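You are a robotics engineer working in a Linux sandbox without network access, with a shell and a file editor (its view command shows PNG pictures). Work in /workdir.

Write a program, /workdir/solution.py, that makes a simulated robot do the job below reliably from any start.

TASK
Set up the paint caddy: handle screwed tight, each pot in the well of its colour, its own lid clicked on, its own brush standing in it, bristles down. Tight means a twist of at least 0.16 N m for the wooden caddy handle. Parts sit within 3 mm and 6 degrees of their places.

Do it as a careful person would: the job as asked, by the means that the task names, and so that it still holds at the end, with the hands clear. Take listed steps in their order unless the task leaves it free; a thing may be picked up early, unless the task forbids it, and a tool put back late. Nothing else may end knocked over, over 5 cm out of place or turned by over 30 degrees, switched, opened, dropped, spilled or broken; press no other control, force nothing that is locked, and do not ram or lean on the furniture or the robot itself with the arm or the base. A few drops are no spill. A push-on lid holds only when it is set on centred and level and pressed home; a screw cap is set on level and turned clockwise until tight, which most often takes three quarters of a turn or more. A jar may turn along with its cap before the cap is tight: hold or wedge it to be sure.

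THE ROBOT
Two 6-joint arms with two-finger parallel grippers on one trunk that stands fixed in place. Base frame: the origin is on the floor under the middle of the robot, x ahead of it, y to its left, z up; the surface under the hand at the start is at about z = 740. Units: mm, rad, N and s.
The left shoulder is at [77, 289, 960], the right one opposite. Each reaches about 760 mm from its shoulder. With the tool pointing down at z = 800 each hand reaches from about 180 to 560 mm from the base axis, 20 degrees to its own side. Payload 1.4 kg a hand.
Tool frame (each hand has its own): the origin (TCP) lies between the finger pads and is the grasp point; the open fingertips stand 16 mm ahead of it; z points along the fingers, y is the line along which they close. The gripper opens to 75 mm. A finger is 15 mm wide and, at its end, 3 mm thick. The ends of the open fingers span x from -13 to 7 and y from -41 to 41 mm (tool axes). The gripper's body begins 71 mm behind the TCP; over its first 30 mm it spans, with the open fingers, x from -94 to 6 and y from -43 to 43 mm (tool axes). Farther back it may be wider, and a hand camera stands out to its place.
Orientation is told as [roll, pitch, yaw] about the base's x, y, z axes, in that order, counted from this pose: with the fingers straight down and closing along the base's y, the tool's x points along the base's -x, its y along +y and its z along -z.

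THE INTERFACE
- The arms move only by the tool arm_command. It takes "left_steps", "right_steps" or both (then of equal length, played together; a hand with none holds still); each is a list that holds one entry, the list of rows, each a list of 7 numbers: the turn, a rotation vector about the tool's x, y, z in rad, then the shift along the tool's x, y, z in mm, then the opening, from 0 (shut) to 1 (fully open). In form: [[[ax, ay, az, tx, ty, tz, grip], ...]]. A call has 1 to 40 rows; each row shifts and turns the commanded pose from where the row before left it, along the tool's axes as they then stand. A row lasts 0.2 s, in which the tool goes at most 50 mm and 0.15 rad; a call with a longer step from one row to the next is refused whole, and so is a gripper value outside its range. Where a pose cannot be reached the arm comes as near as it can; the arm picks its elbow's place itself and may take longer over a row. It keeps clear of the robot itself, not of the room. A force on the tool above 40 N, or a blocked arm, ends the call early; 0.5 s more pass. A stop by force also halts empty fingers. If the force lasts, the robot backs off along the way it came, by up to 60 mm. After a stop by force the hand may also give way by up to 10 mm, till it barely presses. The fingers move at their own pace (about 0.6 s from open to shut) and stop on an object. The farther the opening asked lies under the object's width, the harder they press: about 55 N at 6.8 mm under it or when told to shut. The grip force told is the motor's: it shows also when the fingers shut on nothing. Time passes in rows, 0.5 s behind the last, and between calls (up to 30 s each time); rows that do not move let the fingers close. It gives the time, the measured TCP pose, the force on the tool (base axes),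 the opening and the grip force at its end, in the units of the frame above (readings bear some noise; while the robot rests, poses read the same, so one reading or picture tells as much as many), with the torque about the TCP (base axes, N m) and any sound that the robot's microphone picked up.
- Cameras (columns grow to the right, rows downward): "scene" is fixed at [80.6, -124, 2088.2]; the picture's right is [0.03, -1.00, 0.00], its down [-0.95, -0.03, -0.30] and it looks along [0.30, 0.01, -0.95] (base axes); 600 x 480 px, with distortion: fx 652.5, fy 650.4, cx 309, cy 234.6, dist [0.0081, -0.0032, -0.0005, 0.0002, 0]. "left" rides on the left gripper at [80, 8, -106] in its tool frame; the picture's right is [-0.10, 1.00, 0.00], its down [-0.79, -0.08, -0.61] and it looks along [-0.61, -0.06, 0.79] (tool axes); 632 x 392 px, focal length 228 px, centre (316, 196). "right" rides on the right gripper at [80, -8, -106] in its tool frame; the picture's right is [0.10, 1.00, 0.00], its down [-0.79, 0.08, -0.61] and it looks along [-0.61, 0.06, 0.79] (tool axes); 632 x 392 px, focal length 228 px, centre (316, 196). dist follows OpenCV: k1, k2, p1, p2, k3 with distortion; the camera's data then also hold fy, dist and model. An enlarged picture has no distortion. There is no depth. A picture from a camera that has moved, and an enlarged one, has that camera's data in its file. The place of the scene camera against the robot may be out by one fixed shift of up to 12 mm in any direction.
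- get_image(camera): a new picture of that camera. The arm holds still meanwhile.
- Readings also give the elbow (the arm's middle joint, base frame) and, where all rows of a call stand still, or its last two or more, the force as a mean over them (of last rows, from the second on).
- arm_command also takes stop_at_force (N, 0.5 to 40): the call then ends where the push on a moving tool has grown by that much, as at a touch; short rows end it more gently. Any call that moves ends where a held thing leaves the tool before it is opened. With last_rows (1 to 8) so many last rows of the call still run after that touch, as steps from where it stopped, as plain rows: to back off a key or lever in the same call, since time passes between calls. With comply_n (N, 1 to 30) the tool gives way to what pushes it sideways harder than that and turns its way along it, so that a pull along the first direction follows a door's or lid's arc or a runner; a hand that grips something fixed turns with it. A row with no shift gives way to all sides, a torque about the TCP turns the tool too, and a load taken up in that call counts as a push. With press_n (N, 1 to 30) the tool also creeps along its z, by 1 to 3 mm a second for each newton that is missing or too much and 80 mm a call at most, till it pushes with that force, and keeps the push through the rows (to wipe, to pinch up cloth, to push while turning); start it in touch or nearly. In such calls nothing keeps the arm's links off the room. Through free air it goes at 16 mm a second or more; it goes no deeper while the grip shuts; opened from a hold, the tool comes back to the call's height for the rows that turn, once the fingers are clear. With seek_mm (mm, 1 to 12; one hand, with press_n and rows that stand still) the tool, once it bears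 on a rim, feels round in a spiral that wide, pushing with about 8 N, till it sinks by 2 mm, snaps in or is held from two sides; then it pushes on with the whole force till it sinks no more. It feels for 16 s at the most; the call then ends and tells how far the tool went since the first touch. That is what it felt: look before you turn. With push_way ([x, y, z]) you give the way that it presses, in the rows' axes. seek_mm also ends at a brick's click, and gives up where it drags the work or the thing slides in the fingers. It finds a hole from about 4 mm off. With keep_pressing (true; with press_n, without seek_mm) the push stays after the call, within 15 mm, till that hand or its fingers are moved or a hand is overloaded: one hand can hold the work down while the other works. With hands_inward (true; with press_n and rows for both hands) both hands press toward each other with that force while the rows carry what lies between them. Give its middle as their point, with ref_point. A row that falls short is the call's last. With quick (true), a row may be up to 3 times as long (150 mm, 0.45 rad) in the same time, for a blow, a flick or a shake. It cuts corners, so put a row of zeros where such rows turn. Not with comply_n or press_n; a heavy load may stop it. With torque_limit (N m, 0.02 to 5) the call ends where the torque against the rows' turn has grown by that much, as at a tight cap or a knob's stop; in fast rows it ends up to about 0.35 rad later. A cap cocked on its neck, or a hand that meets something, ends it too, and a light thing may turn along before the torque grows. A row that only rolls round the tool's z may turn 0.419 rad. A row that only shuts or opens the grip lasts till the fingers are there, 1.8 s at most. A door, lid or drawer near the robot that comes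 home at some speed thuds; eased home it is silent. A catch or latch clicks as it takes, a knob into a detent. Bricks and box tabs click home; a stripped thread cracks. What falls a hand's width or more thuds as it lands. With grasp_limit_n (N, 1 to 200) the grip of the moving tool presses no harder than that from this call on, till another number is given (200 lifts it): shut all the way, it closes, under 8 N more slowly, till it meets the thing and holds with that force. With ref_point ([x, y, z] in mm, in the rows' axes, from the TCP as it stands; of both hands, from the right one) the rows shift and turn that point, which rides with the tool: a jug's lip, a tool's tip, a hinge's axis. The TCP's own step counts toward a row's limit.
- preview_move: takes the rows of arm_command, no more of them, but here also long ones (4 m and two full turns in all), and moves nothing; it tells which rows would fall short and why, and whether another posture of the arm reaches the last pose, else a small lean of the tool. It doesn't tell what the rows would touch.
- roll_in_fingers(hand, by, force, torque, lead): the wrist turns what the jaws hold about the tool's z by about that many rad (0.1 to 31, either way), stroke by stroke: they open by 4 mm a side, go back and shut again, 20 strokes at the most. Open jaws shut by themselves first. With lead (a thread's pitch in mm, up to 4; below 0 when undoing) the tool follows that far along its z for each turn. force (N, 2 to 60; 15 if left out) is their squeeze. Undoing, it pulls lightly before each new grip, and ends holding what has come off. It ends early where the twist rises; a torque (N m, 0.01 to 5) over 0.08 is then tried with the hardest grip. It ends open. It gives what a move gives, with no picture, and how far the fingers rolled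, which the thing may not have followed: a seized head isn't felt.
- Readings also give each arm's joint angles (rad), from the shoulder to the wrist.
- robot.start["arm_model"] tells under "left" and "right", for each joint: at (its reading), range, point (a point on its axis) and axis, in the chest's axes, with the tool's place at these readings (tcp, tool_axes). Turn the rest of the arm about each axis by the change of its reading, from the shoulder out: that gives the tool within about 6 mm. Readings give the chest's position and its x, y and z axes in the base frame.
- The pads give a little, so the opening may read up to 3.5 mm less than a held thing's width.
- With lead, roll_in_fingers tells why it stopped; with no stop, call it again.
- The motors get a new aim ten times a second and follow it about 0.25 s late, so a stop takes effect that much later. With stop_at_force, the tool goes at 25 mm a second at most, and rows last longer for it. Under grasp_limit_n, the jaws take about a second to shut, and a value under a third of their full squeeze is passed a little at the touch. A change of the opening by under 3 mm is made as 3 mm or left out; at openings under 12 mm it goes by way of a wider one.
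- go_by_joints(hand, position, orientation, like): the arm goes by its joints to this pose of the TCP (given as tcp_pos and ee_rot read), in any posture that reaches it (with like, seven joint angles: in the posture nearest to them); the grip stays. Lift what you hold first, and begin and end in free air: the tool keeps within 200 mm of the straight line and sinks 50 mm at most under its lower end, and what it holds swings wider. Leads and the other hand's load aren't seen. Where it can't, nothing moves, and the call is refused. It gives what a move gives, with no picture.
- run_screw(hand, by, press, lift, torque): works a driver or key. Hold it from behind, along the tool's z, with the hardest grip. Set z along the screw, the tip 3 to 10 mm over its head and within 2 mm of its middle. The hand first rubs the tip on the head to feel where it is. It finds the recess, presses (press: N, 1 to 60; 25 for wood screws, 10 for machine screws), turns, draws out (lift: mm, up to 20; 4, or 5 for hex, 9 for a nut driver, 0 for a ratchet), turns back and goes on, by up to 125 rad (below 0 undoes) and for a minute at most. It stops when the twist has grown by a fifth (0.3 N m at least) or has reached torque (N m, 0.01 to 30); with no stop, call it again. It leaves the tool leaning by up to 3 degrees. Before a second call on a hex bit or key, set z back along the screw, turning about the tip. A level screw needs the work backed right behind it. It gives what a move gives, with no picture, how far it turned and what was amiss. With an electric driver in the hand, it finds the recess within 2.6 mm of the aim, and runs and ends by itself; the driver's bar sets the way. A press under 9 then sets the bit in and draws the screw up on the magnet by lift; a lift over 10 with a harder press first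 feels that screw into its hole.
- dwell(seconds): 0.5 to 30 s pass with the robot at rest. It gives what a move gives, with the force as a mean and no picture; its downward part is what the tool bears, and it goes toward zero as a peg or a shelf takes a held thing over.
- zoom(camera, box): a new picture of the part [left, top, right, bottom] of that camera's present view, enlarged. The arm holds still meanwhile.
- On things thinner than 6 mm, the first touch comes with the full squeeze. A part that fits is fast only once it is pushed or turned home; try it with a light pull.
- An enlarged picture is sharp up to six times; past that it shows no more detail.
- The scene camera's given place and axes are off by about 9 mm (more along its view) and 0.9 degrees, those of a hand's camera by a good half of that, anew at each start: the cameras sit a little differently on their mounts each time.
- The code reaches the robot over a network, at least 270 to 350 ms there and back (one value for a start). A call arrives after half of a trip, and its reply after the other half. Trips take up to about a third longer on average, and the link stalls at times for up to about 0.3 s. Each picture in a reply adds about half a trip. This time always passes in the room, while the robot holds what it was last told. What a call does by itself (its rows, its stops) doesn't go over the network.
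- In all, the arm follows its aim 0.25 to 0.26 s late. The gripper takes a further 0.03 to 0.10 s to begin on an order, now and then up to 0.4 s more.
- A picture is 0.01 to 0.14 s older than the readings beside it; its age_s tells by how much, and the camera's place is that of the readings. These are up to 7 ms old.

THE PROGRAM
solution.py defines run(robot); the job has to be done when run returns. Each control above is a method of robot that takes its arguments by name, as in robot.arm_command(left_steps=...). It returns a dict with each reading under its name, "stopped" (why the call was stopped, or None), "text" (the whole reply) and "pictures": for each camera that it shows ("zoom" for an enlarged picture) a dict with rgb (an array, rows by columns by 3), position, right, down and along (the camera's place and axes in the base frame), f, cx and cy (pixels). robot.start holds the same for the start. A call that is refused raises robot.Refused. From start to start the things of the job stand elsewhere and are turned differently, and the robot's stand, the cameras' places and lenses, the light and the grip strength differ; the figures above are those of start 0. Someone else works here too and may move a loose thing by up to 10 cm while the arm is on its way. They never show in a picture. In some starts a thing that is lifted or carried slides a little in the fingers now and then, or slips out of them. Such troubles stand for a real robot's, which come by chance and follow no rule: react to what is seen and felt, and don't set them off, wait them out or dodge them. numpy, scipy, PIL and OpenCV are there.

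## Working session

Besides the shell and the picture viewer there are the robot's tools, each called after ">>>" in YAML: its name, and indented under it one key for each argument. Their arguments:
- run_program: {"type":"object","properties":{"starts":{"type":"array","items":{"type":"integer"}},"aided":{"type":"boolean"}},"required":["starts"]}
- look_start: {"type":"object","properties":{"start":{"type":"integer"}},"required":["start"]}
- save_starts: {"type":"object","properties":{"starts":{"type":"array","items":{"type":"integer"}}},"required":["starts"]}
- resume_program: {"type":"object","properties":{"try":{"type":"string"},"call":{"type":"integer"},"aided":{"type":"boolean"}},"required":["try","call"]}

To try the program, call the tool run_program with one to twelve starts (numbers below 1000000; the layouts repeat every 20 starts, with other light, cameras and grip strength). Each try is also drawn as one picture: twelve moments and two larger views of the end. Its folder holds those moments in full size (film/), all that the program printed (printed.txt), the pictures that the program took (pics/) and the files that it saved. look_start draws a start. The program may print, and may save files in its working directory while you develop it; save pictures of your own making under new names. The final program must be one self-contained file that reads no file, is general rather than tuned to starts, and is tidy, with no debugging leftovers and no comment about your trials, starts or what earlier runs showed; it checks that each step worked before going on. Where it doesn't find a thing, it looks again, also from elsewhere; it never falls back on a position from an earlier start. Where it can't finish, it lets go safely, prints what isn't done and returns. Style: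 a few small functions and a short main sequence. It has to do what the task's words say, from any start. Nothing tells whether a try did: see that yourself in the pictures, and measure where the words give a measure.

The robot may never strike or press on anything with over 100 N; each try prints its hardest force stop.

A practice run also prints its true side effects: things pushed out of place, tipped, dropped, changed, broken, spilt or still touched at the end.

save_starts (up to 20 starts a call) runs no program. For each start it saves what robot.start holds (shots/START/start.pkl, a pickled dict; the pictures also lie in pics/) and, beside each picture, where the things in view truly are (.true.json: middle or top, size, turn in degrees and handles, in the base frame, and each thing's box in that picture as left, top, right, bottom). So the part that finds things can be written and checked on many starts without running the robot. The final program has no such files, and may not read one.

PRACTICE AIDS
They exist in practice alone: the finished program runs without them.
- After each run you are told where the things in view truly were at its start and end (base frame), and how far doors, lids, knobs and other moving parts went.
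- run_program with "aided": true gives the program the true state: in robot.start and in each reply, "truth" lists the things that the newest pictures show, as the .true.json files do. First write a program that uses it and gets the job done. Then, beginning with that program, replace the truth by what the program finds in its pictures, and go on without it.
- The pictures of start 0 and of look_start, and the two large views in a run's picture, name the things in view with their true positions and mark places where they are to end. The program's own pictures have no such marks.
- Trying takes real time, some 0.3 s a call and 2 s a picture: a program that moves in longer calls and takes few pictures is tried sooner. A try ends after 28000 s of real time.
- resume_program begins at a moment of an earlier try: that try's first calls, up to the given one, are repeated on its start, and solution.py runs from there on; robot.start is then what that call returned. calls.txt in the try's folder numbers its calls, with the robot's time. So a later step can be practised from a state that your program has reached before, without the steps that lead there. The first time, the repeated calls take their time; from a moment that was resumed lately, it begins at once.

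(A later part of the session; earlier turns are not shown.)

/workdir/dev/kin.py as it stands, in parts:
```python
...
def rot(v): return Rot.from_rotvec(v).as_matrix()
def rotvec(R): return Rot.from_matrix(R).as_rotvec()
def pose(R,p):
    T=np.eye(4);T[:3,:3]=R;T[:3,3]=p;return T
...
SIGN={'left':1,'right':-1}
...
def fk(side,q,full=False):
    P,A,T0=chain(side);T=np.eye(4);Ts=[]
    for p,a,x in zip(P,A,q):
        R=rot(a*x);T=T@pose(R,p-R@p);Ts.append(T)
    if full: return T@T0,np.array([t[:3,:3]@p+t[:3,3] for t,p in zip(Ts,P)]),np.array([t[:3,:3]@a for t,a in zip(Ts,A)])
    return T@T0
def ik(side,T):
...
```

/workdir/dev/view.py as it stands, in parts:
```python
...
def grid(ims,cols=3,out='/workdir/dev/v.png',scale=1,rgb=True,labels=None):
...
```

View /workdir/dev/v.png

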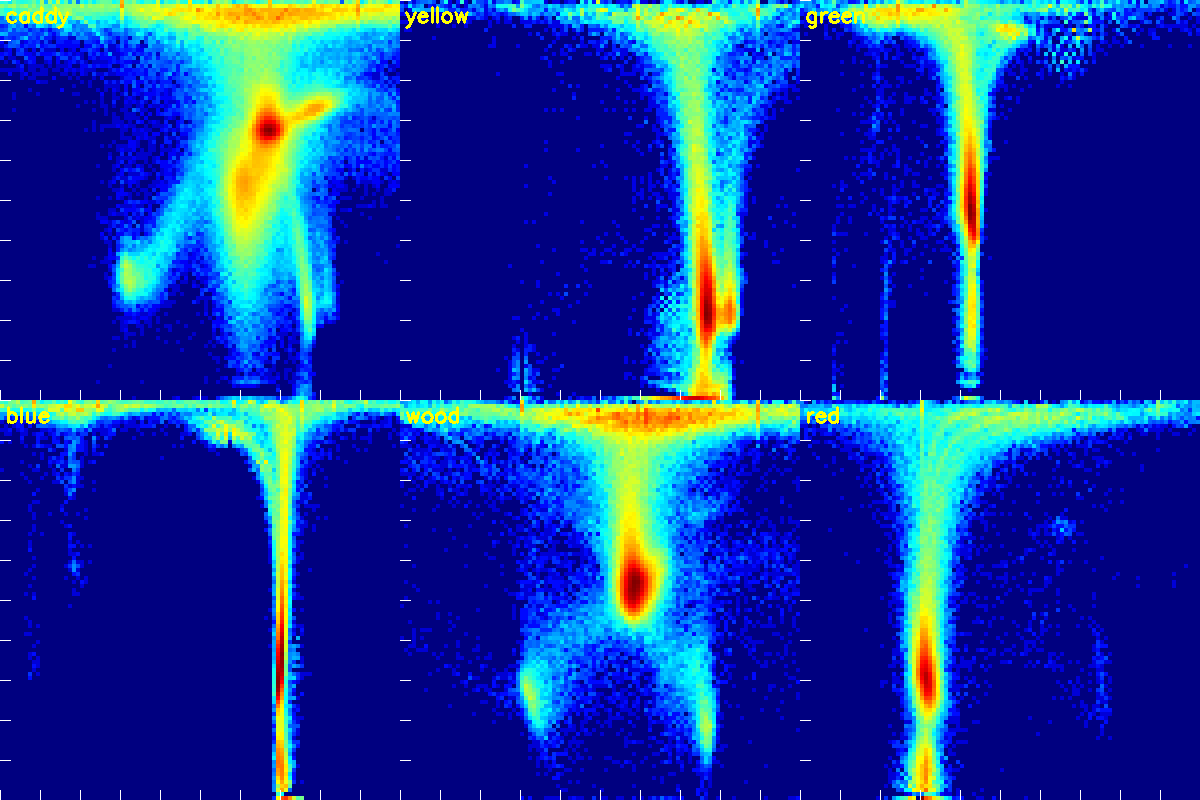

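```bash
cd /workdir/dev; cat > vis.py <<'E'
from kin import *
import cv2
from scipy.ndimage import map_coordinates, uniform_filter1d, gaussian_filter1d
COLOURS=['red','yellow','green','blue']
TINT={'red':(1,14,.45,1.2),'yellow':(50,11,.55,1.2),'green':(123,35,.28,1.2),'blue':(222,30,.35,1.2),'pale':(42,12,.17,.45),'brown':(28,9,.3,.62)}
def ramp(x,w): return np.clip(x/w+.5,0,1)
class View:
    def __init__(s,p,white=None):
        im=p['rgb'].astype(np.float32)
        if white is None:
            mx,mn=im.max(2),im.min(2);white=np.median(im[(mx>np.percentile(mx,45))&(mn>.7*mx)&(mx<245)],0)
        s.white=white;s.im=cv2.GaussianBlur(im/white,(0,0),.6).astype(np.float32);s.hsv=cv2.cvtColor(s.im,cv2.COLOR_RGB2HSV)
        s.f=np.array([p['f'],p.get('fy',p['f'])]);s.c=np.array([p['cx'],p['cy']])-.5
        s.T=pose(np.column_stack([p['right'],p['down'],p['along']]),p['position']);s.T[:3,:3]=Rot.from_matrix(s.T[:3,:3]).as_matrix()
        s.maps={};s.free=np.ones(im.shape[:2],np.float32)
    def map(s,n):
        if n not in s.maps:
            h,w,lo,hi=TINT[n];H,S,V=np.moveaxis(s.hsv,2,0)
            s.maps[n]=(ramp(w-abs((H-h+180)%360-180),w*.4)*ramp(S-lo,.1)*ramp(hi-S,.1)*ramp(V-(.62 if n=='pale' else .1),.3 if n=='pale' else .08)).astype(np.float32)
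        return s.maps[n]
    def pix(s,X,T=None):
        T=s.T if T is None else T;v=(X-T[:3,3])@T[:3,:3]
        return v[...,:2]/np.maximum(v[...,2:],1)*s.f+s.c
def sample(im,u):
    u=u.astype(np.float32);return cv2.remap(im,u[...,0],u[...,1],cv2.INTER_LINEAR,borderMode=cv2.BORDER_CONSTANT)
WELLS=np.array([-137.5,-62.5,62.5,137.5])
def ellipse(x,y,a,b,n):
    t=np.linspace(0,2*np.pi,n,endpoint=False);N=np.c_[b*np.cos(t),a*np.sin(t),0*t]
    return np.c_[x+a*np.cos(t),y+b*np.sin(t),0*t],N/np.linalg.norm(N,axis=1)[:,None]
def caddy_edges(g=(176,46,137.5,62.5,6,26.5,-33.5,19.7,8.9)):
    L,W,a,b,wy,wr,dy,da,db=g;E=[]
    for c,x in zip(COLOURS,[-a,-b,b,a]):
        P,N=ellipse(x,wy,wr,wr,32);E.append(('pale',P,-N))
        E.append((c,*ellipse(x,dy,da,db,20)))
    for sg in(1,-1):
        t=np.linspace(-.95,.95,40);E.append(('pale',np.c_[t*L,0*t+sg*W,0*t],np.tile([0,sg,0.],(40,1))))
        t=np.linspace(-.8,.8,10);E.append(('pale',np.c_[0*t+sg*L,t*W,0*t],np.tile([sg,0,0.],(10,1))))
    return np.concatenate([[e[0]]*len(e[1]) for e in E]),np.vstack([e[1] for e in E]),np.vstack([e[2] for e in E])
def apply(T,X): return X@T[:3,:3].T+T[:3,3]
def find_edges(v,tint,X,Tn,N,reach):
    u=v.pix(X);t=v.pix(X+Tn)-u;t/=np.linalg.norm(t,axis=1)[:,None]+1e-9;n=np.c_[t[:,1],-t[:,0]]
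    n*=np.sign(((v.pix(X+N)-u)*n).sum(1))[:,None]
    k=np.arange(-reach-4,reach+4.1,.5);U=u[:,None]+n[:,None]*k[None,:,None]
    col=sample(v.im,U);g=np.linalg.norm(np.gradient(col,axis=1),axis=2)
    m=np.zeros(g.shape,np.float32)
    for c in set(tint): m[tint==c]=sample(v.map(c),U[tint==c])
    m=uniform_filter1d(m,5,axis=1);fr=uniform_filter1d(sample(v.free,U),13,axis=1)>.99
    step=np.clip(np.roll(m,4,1)-np.roll(m,-4,1),0,1)*fr*(abs(k)<=reach)
    i=np.argmax(step*np.sqrt(g)*np.exp(-.5*(k/reach)**2),1).clip(3,len(k)-4);r=np.arange(len(i))
    ok=step[r,i]>.3
    i=i-2+np.argmax(g[r[:,None],i[:,None]+np.arange(-2,3)],1)
    a,b,c=g[r,i-1],g[r,i],g[r,i+1];d=k[i]+.25*np.clip((c-a)/np.maximum(2*b-a-c,1e-6),-2,2)
    return u+n*d[:,None],n,ok,sample(v.free,u[:,None])[:,0]>.99
def nudge(T,x): return T@pose(rot(x[3:]),x[:3])
def fit_caddy(v,M,reaches,sig):
    tint,P,N=caddy_edges();Tn=np.cross(N,[0,0,1]);x=np.zeros(6)
    for reach in reaches:
        T=nudge(M,x)
        u,n,ok,vis=find_edges(v,tint,apply(T,P),Tn@T[:3,:3].T,N@T[:3,:3].T,reach)
        f=lambda x:((v.pix(apply(nudge(M,x),P[ok]))-u[ok])*n[ok]).sum(1)
        for it in range(4):
            r=f(x);J=np.column_stack([(f(x+d)-r)/d.sum() for d in np.diag(sig*1e-3)])
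            sc=max(reach/4,.4)*(1.5 if it<2 else 1);w=1/(1+(r/sc)**2)**1.5/sc**2
            H=J.T@(J*w[:,None])+np.diag(1/sig**2);x=x-np.linalg.solve(H,J.T@(w*r)+x/sig**2)
    r=f(x);good=np.flatnonzero(ok)[abs(r)<1.2]
    return nudge(M,x),dict(idx=good,u=u[good],n=n[good],frac=len(good)/max(vis.sum(),1),rms=np.std(r[abs(r)<1.2]),cov=np.linalg.inv(H))
def coarse_caddy(v,M,span,yaws):
    tint,P,N=caddy_edges();res=3.
    g=np.arange(-span-190,span+190,res);X=np.stack(np.meshgrid(g,g,[0]),-1)[:,:,0]
    u=v.pix(apply(M,X));best=(-1,)
    fr=sample(v.free,u)
    maps={c:cv2.GaussianBlur(sample(v.map(c),u)*fr,(0,0),1.) for c in COLOURS+['pale']}
    k=np.arange(-63,64)*res;K=np.stack(np.meshgrid(k,k),-1)
    for a in yaws:
      for sc in (.88,1,1.14):
        L=K@rot([0,0,a])[:2,:2]/sc;x,y=L[...,0],L[...,1]
        top=(abs(x)<176)&(abs(y)<46);S=0
        for c,wx in zip(COLOURS,WELLS):
            dot=((x-wx)/19.7)**2+((y+33.5)/8.9)**2<1;top&=~dot&(np.hypot(x-wx,y-6)>26.5)
            S=S+cv2.matchTemplate(maps[c],dot.astype(np.float32),cv2.TM_CCORR)/dot.sum()*.15
        t=(top*1.-(~top&(abs(x)<188)&(abs(y)<58))).astype(np.float32)
        S=S+cv2.matchTemplate(maps['pale'],t,cv2.TM_CCORR)/top.sum()
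        i,j=np.unravel_index(S.argmax(),S.shape)
        if S[i,j]>best[0]:best=(S[i,j],M@pose(rot([0,0,a]),[g[j+63],g[i+63],0]))
    return best
E
cat > t.py <<'E'
from vis import *;from view import *
import sys
np.set_printoptions(precision=2,suppress=True,linewidth=200)
M0=pose(rot([0,0,np.radians(-89)]),[441,6,770.])
for run in ['1','21','41']:
  tr,log=pickle.load(open(f'../runs/005_start{run}/log.pkl','rb'))
  ims=[];out=[]
  masks={}
  for s in SIGN:
    A=np.array([e['pics'][0]['rgb'].max(2) for e in log if e['side']==s]);m=(np.percentile(A,60,axis=0)<85).astype(np.uint8);m[:140]=0
    masks[s]=1-cv2.dilate(m,np.ones((7,7))).astype(np.float32)
  for e in log[1:]:
    v=View(e['pics'][0]);v.free=masks[e['side']]
    sc,M=coarse_caddy(v,M0,75,np.radians([-8,-4,0,4,8]))
    M,o=fit_caddy(v,M,[16,12,8,6,4,3,2],np.array([30,30,30,.1,.1,.1]))
    Tc=M0@np.linalg.inv(M)@v.T;D=np.linalg.inv(v.T)@Tc
    if run=='1':print(e['side'],'%.2f %.2f %d %.2f'%(sc,o['frac'],len(o['idx']),o['rms']),D[:3,3],np.degrees(rotvec(D[:3,:3])),e['q'])
    im=e['pics'][0]['rgb'].copy()
    for u in v.pix(apply(M,caddy_edges()[1])): cv2.circle(im,tuple(np.clip(u,-1e4,1e4).round().astype(int)),1,(255,0,255),-1)
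    ims.append(im)
    out.append(dict(side=e['side'],q=e['q'],qc=e['qc'],q0=e['q0'],T=e['T'],Tread=v.T,Tc=Tc,f=v.f,c=v.c,**o))
  pickle.dump(out,open(f'obs{run}.pkl','wb'))
  if run=='1':grid(ims[::8],3,scale=.8)
E
python3 t.py | awk 'NR%3==0'
```

```text
left 1.01 0.98 301 0.46 [1.36 0.63 1.87] [ 1.39  2.86 -3.88] [0.91 0.52 1.17 1.29 1.88 1.09]
left 0.94 0.94 290 0.45 [ 3.58 -2.52 -0.74] [ 0.96  1.93 -4.04] [ 0.75 -0.07  2.33  0.43  2.02  0.72]
left 1.10 0.98 285 0.36 [ 2.43 -0.26 -0.63] [ 0.66  1.55 -4.76] [0.48 0.77 0.87 1.33 1.66 0.45]
left 0.68 0.99 193 0.28 [ 5.85 -3.25 -1.58] [ 0.76  1.65 -4.16] [0.71 0.37 1.76 0.38 1.87 0.38]
left 0.67 0.98 208 0.41 [ 0.25 -2.74 -6.81] [-0.63  1.56 -4.64] [ 0.42  0.04  2.22  0.08  1.25 -0.29]
left 0.89 0.97 253 0.40 [ 4.   -4.45 -1.11] [ 0.07  1.56 -4.94] [0.81 0.81 1.02 1.15 1.58 0.13]
left 0.61 0.95 132 0.40 [0.77 3.38 2.98] [ 1.21  2.93 -4.35] [0.89 0.69 1.25 1.18 1.59 1.08]
left 0.97 0.92 235 0.44 [ -2.49 -11.43   2.62] [-2.79  1.77 -4.7 ] [ 0.57  0.85  0.94  1.38  1.74 -1.32]
left 0.80 0.92 284 0.42 [ 2.48 -2.91 -4.26] [ 0.21  1.22 -4.22] [ 0.57 -0.04  2.54 -0.18  1.79  0.19]
left 1.05 0.98 283 0.41 [ 3.62 -3.6  -0.26] [ 0.5   1.88 -4.77] [0.76 0.68 1.06 1.17 1.65 0.31]
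left 0.89 0.97 265 0.46 [ 2.43 -6.89 -4.91] [-0.22  1.7  -4.47] [ 0.82  0.14  1.93  0.57  1.55 -0.04]
left 0.83 0.95 270 0.49 [ 0.32 -6.18 -3.08] [-1.05  1.37 -4.7 ] [ 0.39 -0.01  2.14  0.56  1.5  -0.16]
right 0.87 0.95 212 0.28 [-14.78  10.77  -8.59] [ 4.   -1.01 -3.39] [0.71 0.67 1.29 1.15 1.56 0.15]
right 1.03 0.99 305 0.26 [-18.65  -3.21  -2.68] [ 1.27  0.   -6.13] [1.   0.08 1.97 0.6  2.17 0.78]
right 0.86 0.99 248 0.25 [-14.91  -1.72 -10.66] [ 4.82 -0.14 -2.35] [ 0.54  0.22  1.98  0.2   1.52 -0.05]
right 0.75 0.97 231 0.29 [-13.92   0.5  -10.07] [ 4.89  0.34 -1.87] [ 0.5   0.13  2.22  0.19  1.44 -0.19]
right 0.97 0.97 270 0.27 [-18.35  -2.    -6.01] [ 3.28 -0.39 -4.74] [0.81 0.04 1.95 0.49 1.91 0.41]
right 1.06 0.97 295 0.30 [-17.19   1.87  -1.8 ] [ 1.86 -1.13 -5.45] [0.79 0.1  2.04 0.65 1.93 0.74]
right 0.95 0.99 263 0.25 [-11.03   2.75   0.29] [ 0.26 -1.72 -5.57] [0.69 0.46 1.48 1.03 1.92 1.07]
right 0.81 0.99 267 0.26 [-13.26  -1.32   1.98] [-0.48 -0.81 -6.25] [0.87 0.79 1.14 0.97 2.14 1.16]
right 0.71 0.96 171 0.25 [-1.49  3.79 -3.86] [-1.01 -2.84 -3.84] [0.32 0.86 0.95 1.38 1.35 1.28]
right 0.86 0.97 214 0.33 [-11.32   2.13 -12.84] [4.77 1.21 1.17] [ 0.38  0.38  1.59  0.67  1.04 -0.74]
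right 0.68 0.99 198 0.31 [-14.4    9.52 -12.01] [ 5.   1.2 -1.4] [ 0.56  0.91  0.87  1.28  1.54 -0.5 ]
right 0.85 0.99 242 0.26 [-13.61  -1.56  -1.04] [ 0.08 -0.05 -6.25] [0.8  0.47 1.62 0.77 2.18 1.06]
```

View /workdir/dev/v.png

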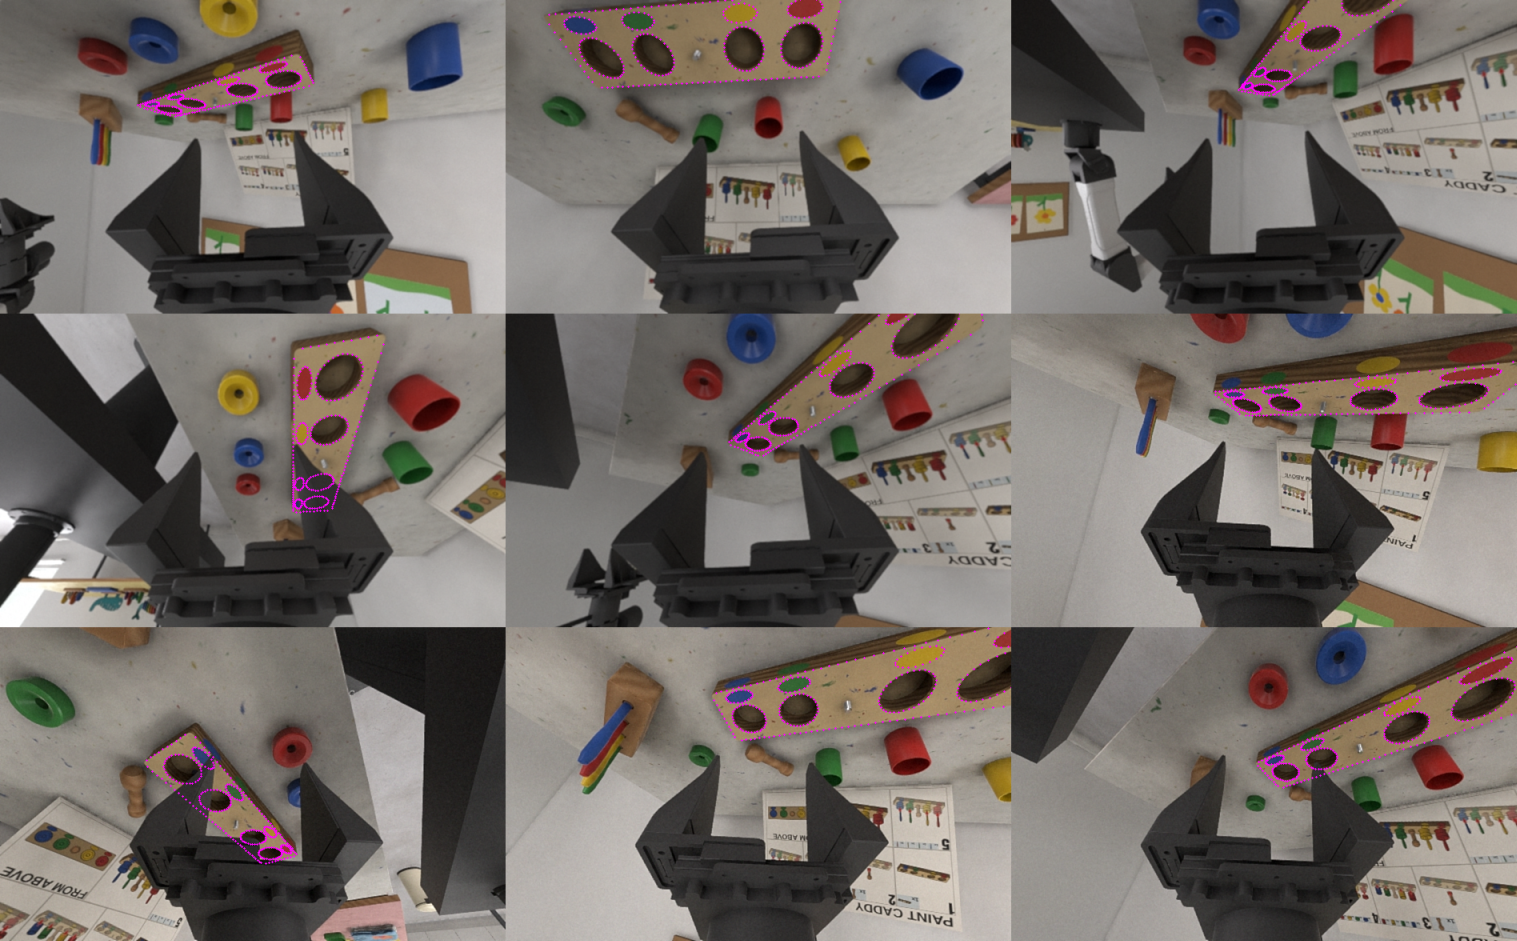

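```bash
cd /workdir/dev; cat > t.py <<'E'
from vis import *
from scipy.optimize import least_squares
np.set_printoptions(precision=3,suppress=True,linewidth=200)
M0=pose(rot([0,0,np.radians(-89)]),[441,6,770.])
g0=np.array((176,46,137.5,62.5,6,26.5,-33.5,19.7,8.9))
for run in ['1','21','41']:
  obs=pickle.load(open(f'obs{run}.pkl','rb'))
  for side in SIGN:
    O=[o for o in obs if o['side']==side and o['frac']>.8]
    def res1(o,x,y,P):
        T=nudge(o['Tc'],y);v=(P[o['idx']]-T[:3,3])@T[:3,:3];p=v[:,:2]/v[:,2:];r2=(p*p).sum(1)[:,None]
        u=p*(1+x[3]*r2+x[4]*r2*r2)*o['f']*(1+x[0])+o['c']+x[1:3]
        return ((u-o['u'])*o['n']).sum(1)
    x=np.zeros(13);Y=np.zeros((len(O),6))
    for it in range(4):
        H=0;b=0;rs=[];st=[]
        Pf=lambda x:apply(M0,caddy_edges(g0+np.r_[0,x[5:]])[1])
        P=Pf(x);Ps=[Pf(x+d) for d in np.eye(13)*1e-4]
        for o,y in zip(O,Y):
            r=res1(o,x,y,P);rs.append(r)
            Jx=np.column_stack([(res1(o,x+d,y,p)-r)/1e-4 for d,p in zip(np.eye(13)*1e-4,Ps)]);Jy=np.column_stack([(res1(o,x,y+d,P)-r)/1e-5 for d in np.eye(6)*1e-5])
            K=np.linalg.solve(Jy.T@Jy,Jy.T);Jr=Jx-Jy@(K@Jx);H=H+Jr.T@Jr;b=b+Jr.T@r;st.append((K@r,K@Jx))
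        dx=-np.linalg.solve(H,b);x+=dx
        for y,(a,B) in zip(Y,st): y-=a+B@dx
    print(run,side,len(O),'rms',np.concatenate(rs).std().round(3),'f,cx,cy,k1,k2',x[:5],'g',g0[1:]+x[5:])
E
python3 t.py
```

```text
1 left 36 rms 0.31 f,cx,cy,k1,k2 [-0.007  0.129 -1.129 -0.002  0.001] g [ 46.078 137.332  62.234   6.069  26.012 -33.477  19.164   8.52 ]
1 right 36 rms 0.239 f,cx,cy,k1,k2 [-0.006  0.026 -0.191  0.     0.   ] g [ 45.851 137.283  62.184   6.144  26.266 -33.337  19.436   8.742]
21 left 36 rms 0.242 f,cx,cy,k1,k2 [-0.003 -0.121  0.143 -0.     0.   ] g [ 45.921 137.32   62.205   6.114  26.285 -33.418  19.39    8.731]
21 right 35 rms 0.205 f,cx,cy,k1,k2 [-0.002 -0.024  0.382  0.    -0.   ] g [ 45.822 137.305  62.157   6.129  26.482 -33.382  19.646   8.933]
41 left 36 rms 0.319 f,cx,cy,k1,k2 [-0.006 -0.004 -0.728 -0.002  0.001] g [ 46.121 137.329  62.242   6.05   25.94  -33.509  19.12    8.454]
41 right 36 rms 0.231 f,cx,cy,k1,k2 [-0.006 -0.004 -0.043 -0.     0.   ] g [ 45.848 137.323  62.185   6.152  26.286 -33.341  19.456   8.744]
```

```bash
cd /workdir/dev; cp t.py intr.py; cat > fitall.py <<'E'
from vis import *;from view import *
import sys
M0=pose(rot([0,0,np.radians(-89)]),[441,6,770.])
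for run in ['1','21','41']:
  tr,log=pickle.load(open(f'../runs/005_start{run}/log.pkl','rb'))
  old=pickle.load(open(f'obs{run}.pkl','rb'))
  out=[];masks={}
  for s in SIGN:
    A=np.array([e['pics'][0]['rgb'].max(2) for e in log if e['side']==s]);m=(np.percentile(A,60,axis=0)<85).astype(np.uint8);m[:140]=0
    masks[s]=1-cv2.dilate(m,np.ones((7,7))).astype(np.float32)
  for e,oo in zip(log[1:],old):
    v=View(e['pics'][0]);v.free=masks[e['side']]
    v.im=cv2.GaussianBlur((e['pics'][0]['rgb']/v.white).astype(np.float32)**float(sys.argv[1]),(0,0),.6)
    M=v.T@np.linalg.inv(oo['Tc'])@M0
    M,o=fit_caddy(v,M,[3,2],np.array([30,30,30,.1,.1,.1]))
    Tc=M0@np.linalg.inv(M)@v.T
    out.append(dict(side=e['side'],q=e['q'],qc=e['qc'],q0=e['q0'],T=e['T'],Tread=v.T,Tc=Tc,f=v.f,c=v.c,**o))
  pickle.dump(out,open(f'obs{run}.pkl','wb'))
E
for g in 2.2 1.5; do python3 fitall.py $g; python3 intr.py; done
```

```text
1 left 36 rms 0.223 f,cx,cy,k1,k2 [-0.004  0.338 -0.453 -0.001  0.   ] g [ 45.875 137.313  62.14    6.035  26.416 -33.488  19.603   8.906]
1 right 36 rms 0.203 f,cx,cy,k1,k2 [-0.002 -0.076  0.253  0.    -0.   ] g [ 45.782 137.257  62.124   6.08   26.487 -33.385  19.694   8.973]
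21 left 36 rms 0.205 f,cx,cy,k1,k2 [ 0.002 -0.026  0.886 -0.     0.   ] g [ 45.823 137.299  62.145   6.066  26.493 -33.444  19.69    8.989]
21 right 35 rms 0.193 f,cx,cy,k1,k2 [-0.001 -0.043  0.505  0.001 -0.   ] g [ 45.808 137.274  62.134   6.086  26.546 -33.414  19.754   9.03 ]
41 left 36 rms 0.224 f,cx,cy,k1,k2 [-0.003  0.324 -0.046 -0.001  0.001] g [ 45.873 137.3    62.158   6.018  26.397 -33.496  19.596   8.886]
41 right 36 rms 0.195 f,cx,cy,k1,k2 [-0.003 -0.042  0.257 -0.    -0.   ] g [ 45.776 137.254  62.127   6.086  26.5   -33.387  19.704   8.982]
1 left 36 rms 0.261 f,cx,cy,k1,k2 [-0.004  0.289 -0.355 -0.001  0.001] g [ 45.97  137.322  62.186   6.042  26.195 -33.462  19.359   8.702]
1 right 36 rms 0.216 f,cx,cy,k1,k2 [-0.004 -0.005  0.086  0.    -0.   ] g [ 45.831 137.269  62.151   6.111  26.376 -33.367  19.55    8.865]
21 left 36 rms 0.217 f,cx,cy,k1,k2 [ 0.    -0.134  0.572  0.     0.   ] g [ 45.878 137.304  62.172   6.087  26.383 -33.426  19.536   8.861]
21 right 35 rms 0.196 f,cx,cy,k1,k2 [-0.002 -0.012  0.395  0.    -0.   ] g [ 45.81  137.293  62.143   6.108  26.511 -33.392  19.697   8.988]
41 left 36 rms 0.268 f,cx,cy,k1,k2 [-0.005  0.176 -0.374 -0.002  0.001] g [ 46.012 137.328  62.203   6.017  26.152 -33.505  19.329   8.669]
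41 right 36 rms 0.206 f,cx,cy,k1,k2 [-0.004  0.018  0.093 -0.001  0.   ] g [ 45.818 137.299  62.152   6.121  26.393 -33.359  19.574   8.87 ]
```

```bash
cd /workdir/dev; sed -i 's/g=(176,46,137.5,62.5,6,26.5,-33.5,19.7,8.9)/g=(175.6,45.7,137,62,6.05,26.45,-33.35,19.65,8.95)/' vis.py; python3 fitall.py 2.2; cat > err.py <<'E'
from vis import *
from scipy.optimize import least_squares
np.set_printoptions(precision=2,suppress=True,linewidth=220)
M0=pose(rot([0,0,np.radians(-89)]),[441,6,770.])
def grav(side,q):
    T,P,A=fk(side,q,True)
    # lever arms about each joint of points along the chain
    pts=[P[2],P[3],P[4],apply(T,np.array([-40,0,-90.]))];ms=[1.5,1.0,.4,.9];first=[2,3,4,6]
    return np.array([sum(m*np.cross(p-P[j],[0,0,-9.81e-3])@A[j] for p,m,f in zip(pts,ms,first) if j<f) for j in range(6)])
for run in ['1','21','41']:
  obs=pickle.load(open(f'obs{run}.pkl','rb'))
  for side in SIGN:
    O=[o for o in obs if o['side']==side and o['frac']>.8]
    for o in O:
        o['g']=grav(side,o['q']);o['m']=np.linalg.inv(fk(side,o['q']))@o['Tread']
        C=o['cov']+np.diag([.2,.2,.2,.001,.001,.001])**2;o['W']=np.linalg.cholesky(np.linalg.inv(C)).T
    mm=np.mean([o['m'] for o in O],0);mm[:3,:3]=Rot.from_matrix(mm[:3,:3]).as_matrix()
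    def err(x,o,mode):
        q=o['q']+x[:6]
        if 'g' in mode:q=q+x[18:24]*o['g']
        if 'b' in mode:q=q+x[24:30]*np.sign(o['q']-o['q0'])
        if 's' in mode:q=q+x[30:36]*(o['q']-[0.6,.4,1.5,.8,1.57,0])
        if 't' in mode:q=q+x[36:42]*np.tanh(o['g']/.05)
        Tc=nudge(fk(side,q)@mm,x[6:12]);M=nudge(M0,x[12:18])
        D=np.linalg.inv(M0)@o['Tc']@np.linalg.inv(Tc)@M
        return np.r_[D[:3,3],rotvec(D[:3,:3])]
    sig=np.r_[[.05]*6,5,5,5,.01,.01,.01,1,1,8,.001,.001,.01,[.05]*24]
    for mode in ['','g','gb','gs','gt']:
        s=least_squares(lambda x:np.r_[np.concatenate([o['W']@err(x*sig,o,mode) for o in O]),x],np.zeros(42),loss='soft_l1',max_nfev=12);x=s.x*sig
        E=np.array([err(x,o,mode) for o in O])
        print(run,side,mode,'res',E[:,:3].std(0),np.degrees(E[:,3:].std(0)),'off',np.degrees(x[:6]),'mnt',x[6:9],np.degrees(x[9:12]),'z %.1f'%x[14])
        for k,i in zip('gbst',(18,24,30,36)):
            if k==mode[-1:]:print('       ',k,np.degrees(x[i:i+6]))
E
python3 err.py
```

```text
1 left  res [1.26 0.98 0.52] [0.18 0.12 0.16] off [-1.67  0.5   0.15  0.29 -2.51  3.88] mnt [ 5.1   1.25 -1.19] [-0.47  0.06 -0.22] z 0.3
1 left g res [1.25 1.   0.77] [0.15 0.15 0.21] off [-1.53 -1.17  0.4   0.08 -2.23  3.59] mnt [4.11 0.31 0.81] [-0.37  0.18 -0.19] z 2.8
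        g [ 0.    0.06  0.07  0.41  0.08 -0.01]
1 left gb res [0.8  0.82 0.73] [0.13 0.16 0.17] off [-1.6  -0.77  0.51  0.26 -2.28  3.65] mnt [ 3.49  0.72 -0.55] [-0.43  0.23 -0.13] z 3.7
        b [-0.13 -0.05 -0.08 -0.08 -0.14 -0.03]
1 left gs res [1.42 1.09 0.9 ] [0.21 0.2  0.23] off [-1.53 -0.32  0.12 -0.34 -2.2   3.34] mnt [ 3.53  0.38 -0.19] [-0.17  0.19 -0.15] z 0.3
        s [-0.33  0.21 -0.17 -0.22  0.24  0.03]
1 left gt res [2.01 1.07 0.95] [0.26 0.25 0.25] off [-1.69 -0.37  0.03 -0.27 -2.25  3.17] mnt [ 2.5   0.03 -0.1 ] [-0.09  0.15 -0.13] z -0.0
        t [-0.   -0.37  0.03 -0.06 -0.05 -0.  ]
1 right  res [2.36 3.55 3.16] [0.44 0.28 0.32] off [-0.49  1.25 -0.17  2.53  2.68 -2.37] mnt [-1.68  2.62 -4.11] [ 0.16 -0.07 -0.12] z -4.1
1 right g res [2.25 3.88 1.72] [0.42 0.39 0.22] off [-0.8  -0.08  0.03  0.69  2.31 -1.98] mnt [-1.06  0.22 -0.52] [ 0.01 -0.02 -0.08] z -1.1
        g [ 0.   -0.07  0.38  0.3   0.18 -0.  ]
1 right gb res [2.64 3.79 1.53] [0.42 0.47 0.25] off [-0.49 -0.04 -0.04  0.64  2.42 -2.08] mnt [-1.26  0.33 -0.57] [ 0.01 -0.03 -0.08] z -1.1
        b [-0.15  0.02  0.1  -0.07  0.17  0.07]
1 right gs res [2.77 4.58 1.79] [0.34 0.3  0.36] off [-1.29 -0.11  0.08  0.45  1.89 -0.94] mnt [-0.79  0.27 -0.07] [-0.01 -0.03 -0.04] z -0.7
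        s [-0.1   0.1  -0.17  0.08  0.1  -0.39]
1 right gt res [2.17 3.96 1.64] [0.45 0.42 0.16] off [-0.86 -0.1   0.07  0.59  1.94 -1.51] mnt [-1.01  0.26 -0.25] [ 0.   -0.03 -0.06] z -0.9
        t [-0.   -0.1   0.07  0.31  0.1  -0.  ]
21 left  res [1.34 1.27 0.82] [0.23 0.16 0.2 ] off [-1.32  0.36  0.64 -0.22 -2.13  3.11] mnt [ -1.52  -2.26 -13.33] [-0.03  0.3   0.11] z -2.0
21 left g res [1.4  1.17 0.95] [0.15 0.19 0.22] off [-1.38 -1.35  0.16  0.11 -2.08  2.99] mnt [-1.7  -4.42 -9.49] [0.06 0.23 0.07] z -0.3
        g [-0.    0.07  0.12  0.58  0.79 -0.  ]
21 left gb res [4.52 5.38 3.71] [0.52 0.47 0.33] off [-1.3  -0.4  -0.    0.03 -1.55  2.29] mnt [-0.29 -0.49 -1.01] [ 0.02  0.02 -0.09] z -0.4
        b [-0.03 -0.15 -0.42  0.23 -0.44  0.11]
21 left gs res [1.49 1.15 1.19] [0.33 0.43 0.22] off [-1.42 -1.02 -0.11 -0.2  -2.19  2.92] mnt [-0.59 -4.4  -7.06] [ 0.18  0.15 -0.02] z -0.5
        s [-0.21  0.84 -0.29 -0.55 -0.89  0.06]
21 left gt res [2.95 2.32 1.84] [0.51 0.49 0.3 ] off [-1.38 -1.1  -0.06  0.15 -2.13  2.82] mnt [-0.34 -1.48 -2.8 ] [ 0.03  0.04 -0.1 ] z -0.7
        t [-0.   -1.1  -0.06  0.71  0.83 -0.01]
21 right  res [3.   2.03 3.68] [0.32 0.27 0.27] off [-0.73  2.61 -0.64  2.05  2.66 -2.32] mnt [2.05 8.28 3.27] [-0.08  0.25 -0.01] z -2.3
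21 right g res [3.98 4.24 2.35] [0.48 0.43 0.35] off [-0.28  0.95 -0.03  0.64  2.63 -2.66] mnt [-0.03  1.43  2.08] [-0.06  0.05 -0.1 ] z -0.3
        g [-0.   -0.01  0.18  0.24 -0.53  0.  ]
21 right gb res [3.29 4.36 3.03] [0.57 0.47 0.34] off [-0.3   0.85 -0.02  0.8   2.64 -2.33] mnt [-0.2   1.84  2.39] [-0.09  0.03 -0.09] z -0.6
        b [-0.04  0.1   0.36  0.34  0.52 -0.03]
21 right gs res [3.74 4.88 1.94] [0.33 0.3  0.28] off [-1.07  0.2   0.03  0.21  1.86 -1.02] mnt [-0.52  0.47  0.59] [-0.03 -0.02 -0.05] z -0.2
        s [-0.2  -0.22  0.21  0.02  0.33 -0.3 ]
21 right gt res [2.78 1.97 1.53] [0.33 0.54 0.37] off [-0.13  2.1  -0.09  1.99  2.95 -2.28] mnt [1.99 3.77 4.15] [-0.15  0.19 -0.05] z -1.2
        t [ 0.    2.1  -0.09  0.03 -0.32  0.  ]
41 left  res [1.25 1.06 0.72] [0.16 0.15 0.19] off [-1.47  0.2   0.49 -0.04 -2.31  3.77] mnt [ 3.83  0.52 -1.09] [-0.25  0.37 -0.03] z 1.1
41 left g res [1.27 0.95 0.89] [0.13 0.16 0.23] off [-1.35 -0.8   0.25 -0.15 -2.03  3.57] mnt [ 3.98 -0.36  0.29] [-0.16  0.28 -0.11] z 1.2
        g [ 0.    0.05  0.09  0.47 -0.14 -0.  ]
41 left gb res [2.34 2.27 1.31] [0.28 0.32 0.29] off [-1.73 -0.17 -0.03 -0.19 -1.84  2.72] mnt [ 0.24 -0.06 -0.19] [-0.03  0.06 -0.1 ] z 0.0
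        b [-0.17 -0.03 -0.1  -0.01 -0.11  0.02]
41 left gs res [1.77 1.27 1.01] [0.18 0.23 0.24] off [-1.59 -0.12 -0.   -0.08 -2.04  3.2 ] mnt [ 2.08 -0.35 -0.38] [-0.03  0.17 -0.1 ] z 0.2
        s [-0.34  0.04 -0.26 -0.21  0.12  0.09]
41 left gt res [2.23 1.5  0.99] [0.22 0.24 0.24] off [-1.71 -0.29 -0.03 -0.22 -2.13  3.12] mnt [ 1.24 -0.24 -0.3 ] [-0.04  0.12 -0.11] z 0.0
        t [ 0.   -0.29 -0.03  0.07  0.04 -0.  ]
41 right  res [2.52 2.27 3.27] [0.3  0.21 0.25] off [-0.65  2.38  0.06  1.9   2.53 -2.5 ] mnt [ 2.54 10.15 -2.99] [ 0.37  0.29 -0.  ] z -2.4
41 right g res [2.13 2.94 2.33] [0.31 0.41 0.29] off [-0.74  0.07  0.04  0.15  1.08 -0.39] mnt [-0.22  0.16  0.15] [-0.01 -0.01 -0.02] z -0.1
        g [ 0.   -0.03  0.4   0.11 -0.09  0.  ]
41 right gb res [2.08 2.63 2.53] [0.31 0.41 0.3 ] off [-0.8   0.15  0.01  0.11  1.27 -0.59] mnt [-0.26  0.16  0.19] [-0.   -0.01 -0.03] z -0.1
        b [-0.1  -0.09 -0.01  0.06  0.1   0.14]
41 right gs res [2.04 2.73 2.08] [0.3  0.32 0.36] off [-0.52  0.26 -0.01  0.29  1.83 -1.28] mnt [-0.15  0.4   0.44] [-0.01  0.01 -0.05] z -0.2
        s [-0.17 -0.32  0.18  0.02  0.24 -0.37]
41 right gt res [2.32 2.61 1.81] [0.29 0.4  0.17] off [-0.62  0.55 -0.05  0.21  1.91 -1.49] mnt [-0.05  0.33  0.53] [ 0.01  0.03 -0.05] z 0.0
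        t [ 0.    0.55 -0.05  0.25 -0.07  0.  ]
```

```bash
cd /workdir/dev; python3 - <<'E'
s=open('err.py').read()
s=s.replace("s=least_squares(lambda x:np.r_[np.concatenate([o['W']@err(x*sig,o,mode) for o in O]),x],np.zeros(42),loss='soft_l1',max_nfev=12);x=s.x*sig",
"""f=lambda x:np.r_[np.concatenate([o['W']@err(x*sig,o,mode) for o in O]),x];x=np.zeros(42)
        for it in range(3):
            r=f(x);J=np.column_stack([(f(x+d)-r)/1e-4 for d in np.eye(42)*1e-4]);x=x-np.linalg.lstsq(J,r,rcond=None)[0]
        x=x*sig""")
s=s.replace("['','g','gb','gs','gt']","['g','gb','gs','gt']").replace("['1','21','41']","['1','21']")
open('err.py','w').write(s)
E
python3 err.py
```

```text
1 left g res [0.99 0.95 0.49] [0.17 0.12 0.16] off [-1.71 -1.47  1.15  0.27 -2.54  3.82] mnt [ 4.76  0.56 -0.37] [-0.48  0.14 -0.26] z 2.8
        g [-0.    0.08 -0.02  0.41  0.57 -0.31]
1 left gb res [0.62 0.73 0.39] [0.12 0.11 0.11] off [-1.72 -0.59  0.27  0.31 -2.57  3.85] mnt [ 4.52  0.81 -0.86] [-0.51  0.16 -0.23] z 3.1
        b [-0.14 -0.05 -0.04 -0.05 -0.15 -0.03]
1 left gs res [0.96 0.92 0.48] [0.14 0.12 0.15] off [-1.71 -1.65  1.76 -0.36 -2.58  3.82] mnt [ 4.3   0.4  -0.57] [-0.48  0.21 -0.18] z 0.2
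        s [-0.45 -1.24  0.02  0.43  0.8   0.02]
1 left gt res [0.92 0.91 0.52] [0.15 0.11 0.16] off [-1.67 -0.71  0.7   0.12 -2.46  3.79] mnt [ 4.85 -0.04  0.29] [-0.56  0.1  -0.28] z 1.7
        t [-0.   -0.71  0.7   0.1   0.18 -1.57]
1 right g res [0.93 0.92 0.72] [0.16 0.12 0.15] off [-0.71 -0.43  0.48  4.12  2.11 -1.29] mnt [ -5.51   5.04 -10.63] [-0.19 -0.01  0.13] z 6.5
        g [-0.    0.04 -0.    0.67  0.74 -0.87]
1 right gb res [0.62 0.55 0.36] [0.13 0.1  0.09] off [-0.64  0.07 -0.6   4.07  2.17 -1.27] mnt [ -5.59   5.67 -10.87] [-0.1   0.    0.14] z 6.3
        b [-0.16 -0.08 -0.   -0.02 -0.08 -0.05]
1 right gs res [0.9  0.88 0.7 ] [0.16 0.13 0.15] off [-0.68  0.14 -0.34  4.73  2.12 -1.31] mnt [ -5.53   5.96 -11.63] [-0.24 -0.01  0.13] z 9.3
        s [-0.35 -0.13 -0.24 -0.58 -1.01  0.05]
1 right gt res [0.92 0.89 0.73] [0.15 0.12 0.14] off [-0.7  -0.18  0.2   4.04  2.11 -1.27] mnt [ -5.5    4.95 -10.45] [-0.19 -0.02  0.12] z 5.8
        t [ 0.   -0.18  0.2   0.05 -0.02 -2.84]
21 left g res [0.93 0.87 0.57] [0.17 0.13 0.16] off [-1.69 -1.57  1.5   0.2  -2.56  3.41] mnt [ -2.24  -1.14 -13.3 ] [0.08 0.32 0.14] z 3.0
        g [ 0.    0.08 -0.06  0.4   0.49 -1.03]
21 left gb res [0.61 0.53 0.39] [0.12 0.09 0.1 ] off [-1.71 -0.79  0.58  0.3  -2.62  3.45] mnt [ -2.54  -0.78 -13.75] [0.07 0.35 0.18] z 3.7
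        b [-0.14 -0.07 -0.03 -0.06 -0.13 -0.06]
21 left gs res [0.92 0.85 0.59] [0.13 0.11 0.15] off [-1.68 -1.74  1.86 -0.22 -2.6   3.42] mnt [ -2.67  -1.13 -13.48] [0.08 0.39 0.21] z 1.2
        s [-0.42 -1.11 -0.02  0.25  0.33  0.02]
21 left gt res [0.91 0.8  0.59] [0.14 0.12 0.16] off [-1.65 -0.77  0.84  0.08 -2.48  3.38] mnt [ -2.18  -1.68 -12.69] [0.01 0.3  0.13] z 2.0
        t [ 0.   -0.77  0.84  0.09  0.17 -4.72]
21 right g res [1.03 0.91 0.82] [0.18 0.11 0.15] off [-0.67 -0.45  0.7   4.21  2.19 -1.35] mnt [0.38 3.25 4.28] [-0.58  0.23  0.09] z 6.8
        g [ 0.    0.04 -0.04  0.63  0.73 -1.68]
21 right gb res [0.61 0.62 0.34] [0.14 0.1  0.09] off [-0.62 -0.06 -0.23  4.08  2.24 -1.33] mnt [0.29 3.91 4.06] [-0.48  0.25  0.11] z 6.3
        b [-0.16 -0.13 -0.02 -0.03 -0.1  -0.08]
21 right gs res [0.99 0.88 0.82] [0.18 0.13 0.16] off [-0.65  1.2  -0.35  4.51  2.19 -1.37] mnt [0.41 4.21 3.28] [-0.63  0.23  0.08] z 8.6
        s [-0.44  0.64 -0.29 -0.47 -1.1   0.03]
21 right gt res [1.05 0.88 0.82] [0.17 0.12 0.15] off [-0.65 -0.23  0.32  4.17  2.2  -1.33] mnt [0.41 3.2  4.45] [-0.57  0.22  0.08] z 6.4
        t [ 0.   -0.23  0.32  0.03  0.01 -5.08]
```

```bash
cd /workdir/dev; cat > t.py <<'E'
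from kin import *
np.set_printoptions(precision=1,suppress=True,linewidth=220)
for run in ['1','21','41']:
  obs=pickle.load(open(f'obs{run}.pkl','rb'))
  for side in SIGN:
    O=[o for o in obs if o['side']==side]
    e=np.array([o['q']-o['qc'] for o in O])*1000;d=np.array([o['qc']-o['q0'] for o in O])
    print(run,side,'up',np.array([e[d[:,j]>.05,j].mean() for j in range(6)]),np.array([e[d[:,j]>.05,j].std() for j in range(6)]),'down',np.array([e[d[:,j]<-.05,j].mean() for j in range(6)]),np.array([e[d[:,j]<-.05,j].std() for j in range(6)]))
    print('   pos err rms',np.array([o['T'][:3,3]-fk(side,o['qc'])[:3,3] for o in O]).std(0),'fk vs read',np.array([o['T'][:3,3]-fk(side,o['q'])[:3,3] for o in O]).std(0)*10, 'ik vs read',np.array([ik(side,o['T'])-o['q'] for o in O]).std(0)*1000)
    print('   cam mount spread',np.array([(np.linalg.inv(o['T'])@o['Tread'])[:3,3] for o in O]).std(0)*10,np.array([(np.linalg.inv(o['T'])@o['Tread'])[:3,3] for o in O]).mean(0))
print((np.linalg.inv(o['T'])@o['Tread']).round(4).tolist())
E
python3 t.py
```

```text
1 left up [ -2.4 -24.2  -9.9 -12.7 -12.1  -9.3] [3.  4.4 3.5 5.2 2.7 1.9] down [ 3.8 15.3 22.9 13.8 14.9  9.6] [2.3 4.8 6.7 4.5 2.3 2.3]
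   pos err rms [1.7 2.4 5.6] fk vs read [2.7 2.4 2.3] ik vs read [0.7 0.8 1.6 1.4 0.8 0.9]
   cam mount spread [3.5 2.5 2.4] [  79.5    8.2 -106.1]
1 right up [ -5.4 -21.6 -14.4 -11.6 -16.2 -13.3] [2.6 3.2 3.8 4.  2.6 2. ] down [ 3.3 24.2 23.3 12.6 13.3  9.8] [2.8 4.9 2.7 5.  4.2 2.4]
   pos err rms [2.2 2.3 4.9] fk vs read [3.1 2.8 3.4] ik vs read [0.8 0.9 1.1 1.3 1.  1. ]
   cam mount spread [4.5 6.  2.7] [  80.1   -7.5 -106.5]
21 left up [ -2.6 -23.8 -11.6 -13.8 -11.3  -7.6] [3.3 6.1 4.8 6.  3.5 3.3] down [ 3.  17.1 22.1 13.6 14.9  9.4] [3.5 4.8 9.9 6.1 3.9 3.9]
   pos err rms [1.7 2.2 5.7] fk vs read [2.9 2.6 2.9] ik vs read [0.8 1.1 1.8 1.3 1.  1.1]
   cam mount spread [2.7 2.  1.9] [  79.2    7.4 -105.6]
21 right up [ -4.7 -20.6 -15.4 -10.9 -15.4 -11.9] [2.7 4.7 6.2 5.2 2.6 2.2] down [ 3.7 24.6 20.9 13.8 13.5 11.2] [2.5 5.8 7.3 4.7 3.7 2.1]
   pos err rms [2.4 2.3 5.2] fk vs read [2.6 2.6 2.7] ik vs read [0.6 0.8 1.1 1.1 0.8 1. ]
   cam mount spread [3.  5.9 2.8] [  79.    -7.9 -106.1]
41 left up [ -2.  -26.1  -9.5 -13.6 -11.1  -7.6] [3.5 4.7 3.3 5.3 2.5 2.5] down [ 4.4 14.2 27.  14.5 15.8  9.4] [2.7 5.6 7.3 5.1 3.5 2.6]
   pos err rms [1.7 2.5 5.7] fk vs read [2.5 2.9 3.2] ik vs read [0.8 0.9 1.1 1.1 0.8 0.8]
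   cam mount spread [3.3 3.  2.3] [  79.9    8.2 -106.1]
41 right up [ -4.6 -21.5 -13.9 -10.8 -16.3 -14.1] [2.6 3.6 3.1 4.7 2.3 2.1] down [ 3.5 23.4 21.  13.  12.8  9.6] [3.2 4.8 5.7 5.6 3.6 2.3]
   pos err rms [2.3 2.3 5.1] fk vs read [2.2 2.8 2.9] ik vs read [0.7 0.8 1.3 1.2 0.7 0.8]
   cam mount spread [4.3 7.9 2.7] [  80.1   -8.3 -106.5]Traceback (most recent call last):
  File "/workdir/dev/t.py", line 11, in <module>
    print((np.linalg.inv(o['T'])@o['Tread']).round(4).tolist())
                         ^
NameError: name 'o' is not defined. Did you mean: 'O'?
```

```bash
cd /workdir/dev; grep -ho '{"name": "leaflet[^}]*}' ../shots/*/pics/*.true.json | sort -u; grep -ho '"name": "[a-z ]*", [^}]*"tilt": [0-9]*' ../shots/*/pics/*.true.json | sed 's/"centre.*"size"/size/; s/"yaw.*"tilt"/tilt/' | sort | uniq -c
cat > t.py <<'E'
from vis import *
np.set_printoptions(precision=4,suppress=True,linewidth=220)
for side in SIGN:
  A=[]
  for run in ['1','21','41']:
    for o in pickle.load(open(f'obs{run}.pkl','rb')):
      if o['side']==side: A.append(np.linalg.inv(fk(side,o['q']))@o['Tread'])
  print(np.mean(A,0), rotvec(Rot.from_matrix(np.mean(A,0)[:3,:3]).as_matrix()))
E
python3 t.py
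```

```text
{"name": "leaflet", "centre": [694.0, 172.0, 873.0], "size": [420.0, 193.0, 265.0], "yaw": -93.0, "tilt": 0, "foot_top_z": [740.0, 1005.0], "box": [194, 219, 408, 392]}
{"name": "leaflet", "centre": [694.0, 172.0, 873.0], "size": [420.0, 193.0, 265.0], "yaw": -93.0, "tilt": 0, "foot_top_z": [740.0, 1005.0], "box": [468, 252, 632, 392]}
{"name": "leaflet", "centre": [694.0, 172.0, 873.0], "size": [420.0, 193.0, 265.0], "yaw": -93.0, "tilt": 0, "foot_top_z": [740.0, 1005.0], "box": [53, 90, 260, 318]}
{"name": "leaflet", "centre": [752.0, 341.0, 873.0], "size": [420.0, 193.0, 265.0], "yaw": -88.0, "tilt": 0, "foot_top_z": [740.0, 1005.0], "box": [315, 221, 603, 392]}
{"name": "leaflet", "centre": [752.0, 341.0, 873.0], "size": [420.0, 193.0, 265.0], "yaw": -88.0, "tilt": 0, "foot_top_z": [740.0, 1005.0], "box": [506, 283, 632, 392]}
{"name": "leaflet", "centre": [752.0, 341.0, 873.0], "size": [420.0, 193.0, 265.0], "yaw": -88.0, "tilt": 0, "foot_top_z": [740.0, 1005.0], "box": [57, 90, 264, 250]}
{"name": "leaflet", "centre": [759.0, 119.0, 873.0], "size": [420.0, 193.0, 265.0], "yaw": -90.0, "tilt": 0, "foot_top_z": [740.0, 1005.0], "box": [203, 244, 433, 392]}
{"name": "leaflet", "centre": [759.0, 119.0, 873.0], "size": [420.0, 193.0, 265.0], "yaw": -90.0, "tilt": 0, "foot_top_z": [740.0, 1005.0], "box": [264, 30, 461, 222]}
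{"name": "leaflet", "centre": [759.0, 119.0, 873.0], "size": [420.0, 193.0, 265.0], "yaw": -90.0, "tilt": 0, "foot_top_z": [740.0, 1005.0], "box": [476, 269, 632, 392]}
     60 "name": "blue chubby brush", size: [15.0, 15.0, 149.0], tilt: 0
     60 "name": "blue funnel lid", size: [56.0, 56.0, 22.0], tilt: 0
     60 "name": "blue paint pot", size: [48.0, 48.0, 62.0], tilt: 0
     60 "name": "brush block", size: [190.0, 56.0, 48.0], tilt: 0
     60 "name": "green chubby brush", size: [15.0, 15.0, 149.0], tilt: 0
     60 "name": "green funnel lid", size: [56.0, 56.0, 22.0], tilt: 0
     60 "name": "green paint pot", size: [48.0, 48.0, 62.0], tilt: 0
      9 "name": "leaflet", size: [420.0, 193.0, 265.0], tilt: 0
     60 "name": "paint caddy", size: [352.0, 92.0, 48.0], tilt: 0
     60 "name": "red chubby brush", size: [15.0, 15.0, 149.0], tilt: 0
     60 "name": "red funnel lid", size: [56.0, 56.0, 22.0], tilt: 0
     60 "name": "red paint pot", size: [48.0, 48.0, 62.0], tilt: 0
     60 "name": "wooden caddy handle", size: [36.0, 36.0, 109.0], tilt: 88
     60 "name": "yellow chubby brush", size: [15.0, 15.0, 149.0], tilt: 0
     60 "name": "yellow funnel lid", size: [56.0, 56.0, 22.0], tilt: 0
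     60 "name": "yellow paint pot", size: [48.0, 48.0, 62.0], tilt: 0
[[  -0.0975   -0.787    -0.6092   79.5475]
 [   0.9952   -0.0773   -0.0595    7.9312]
 [  -0.0003   -0.6121    0.7907 -105.9196]
 [   0.        0.        0.        1.    ]] [-0.4967 -0.5473  1.6017]
[[   0.0976   -0.7869   -0.6093   79.6953]
 [   0.9952    0.0771    0.0598   -7.8677]
 [  -0.0001   -0.6123    0.7906 -106.4088]
 [   0.        0.        0.        1.    ]] [-0.5338 -0.4838  1.4154]
```

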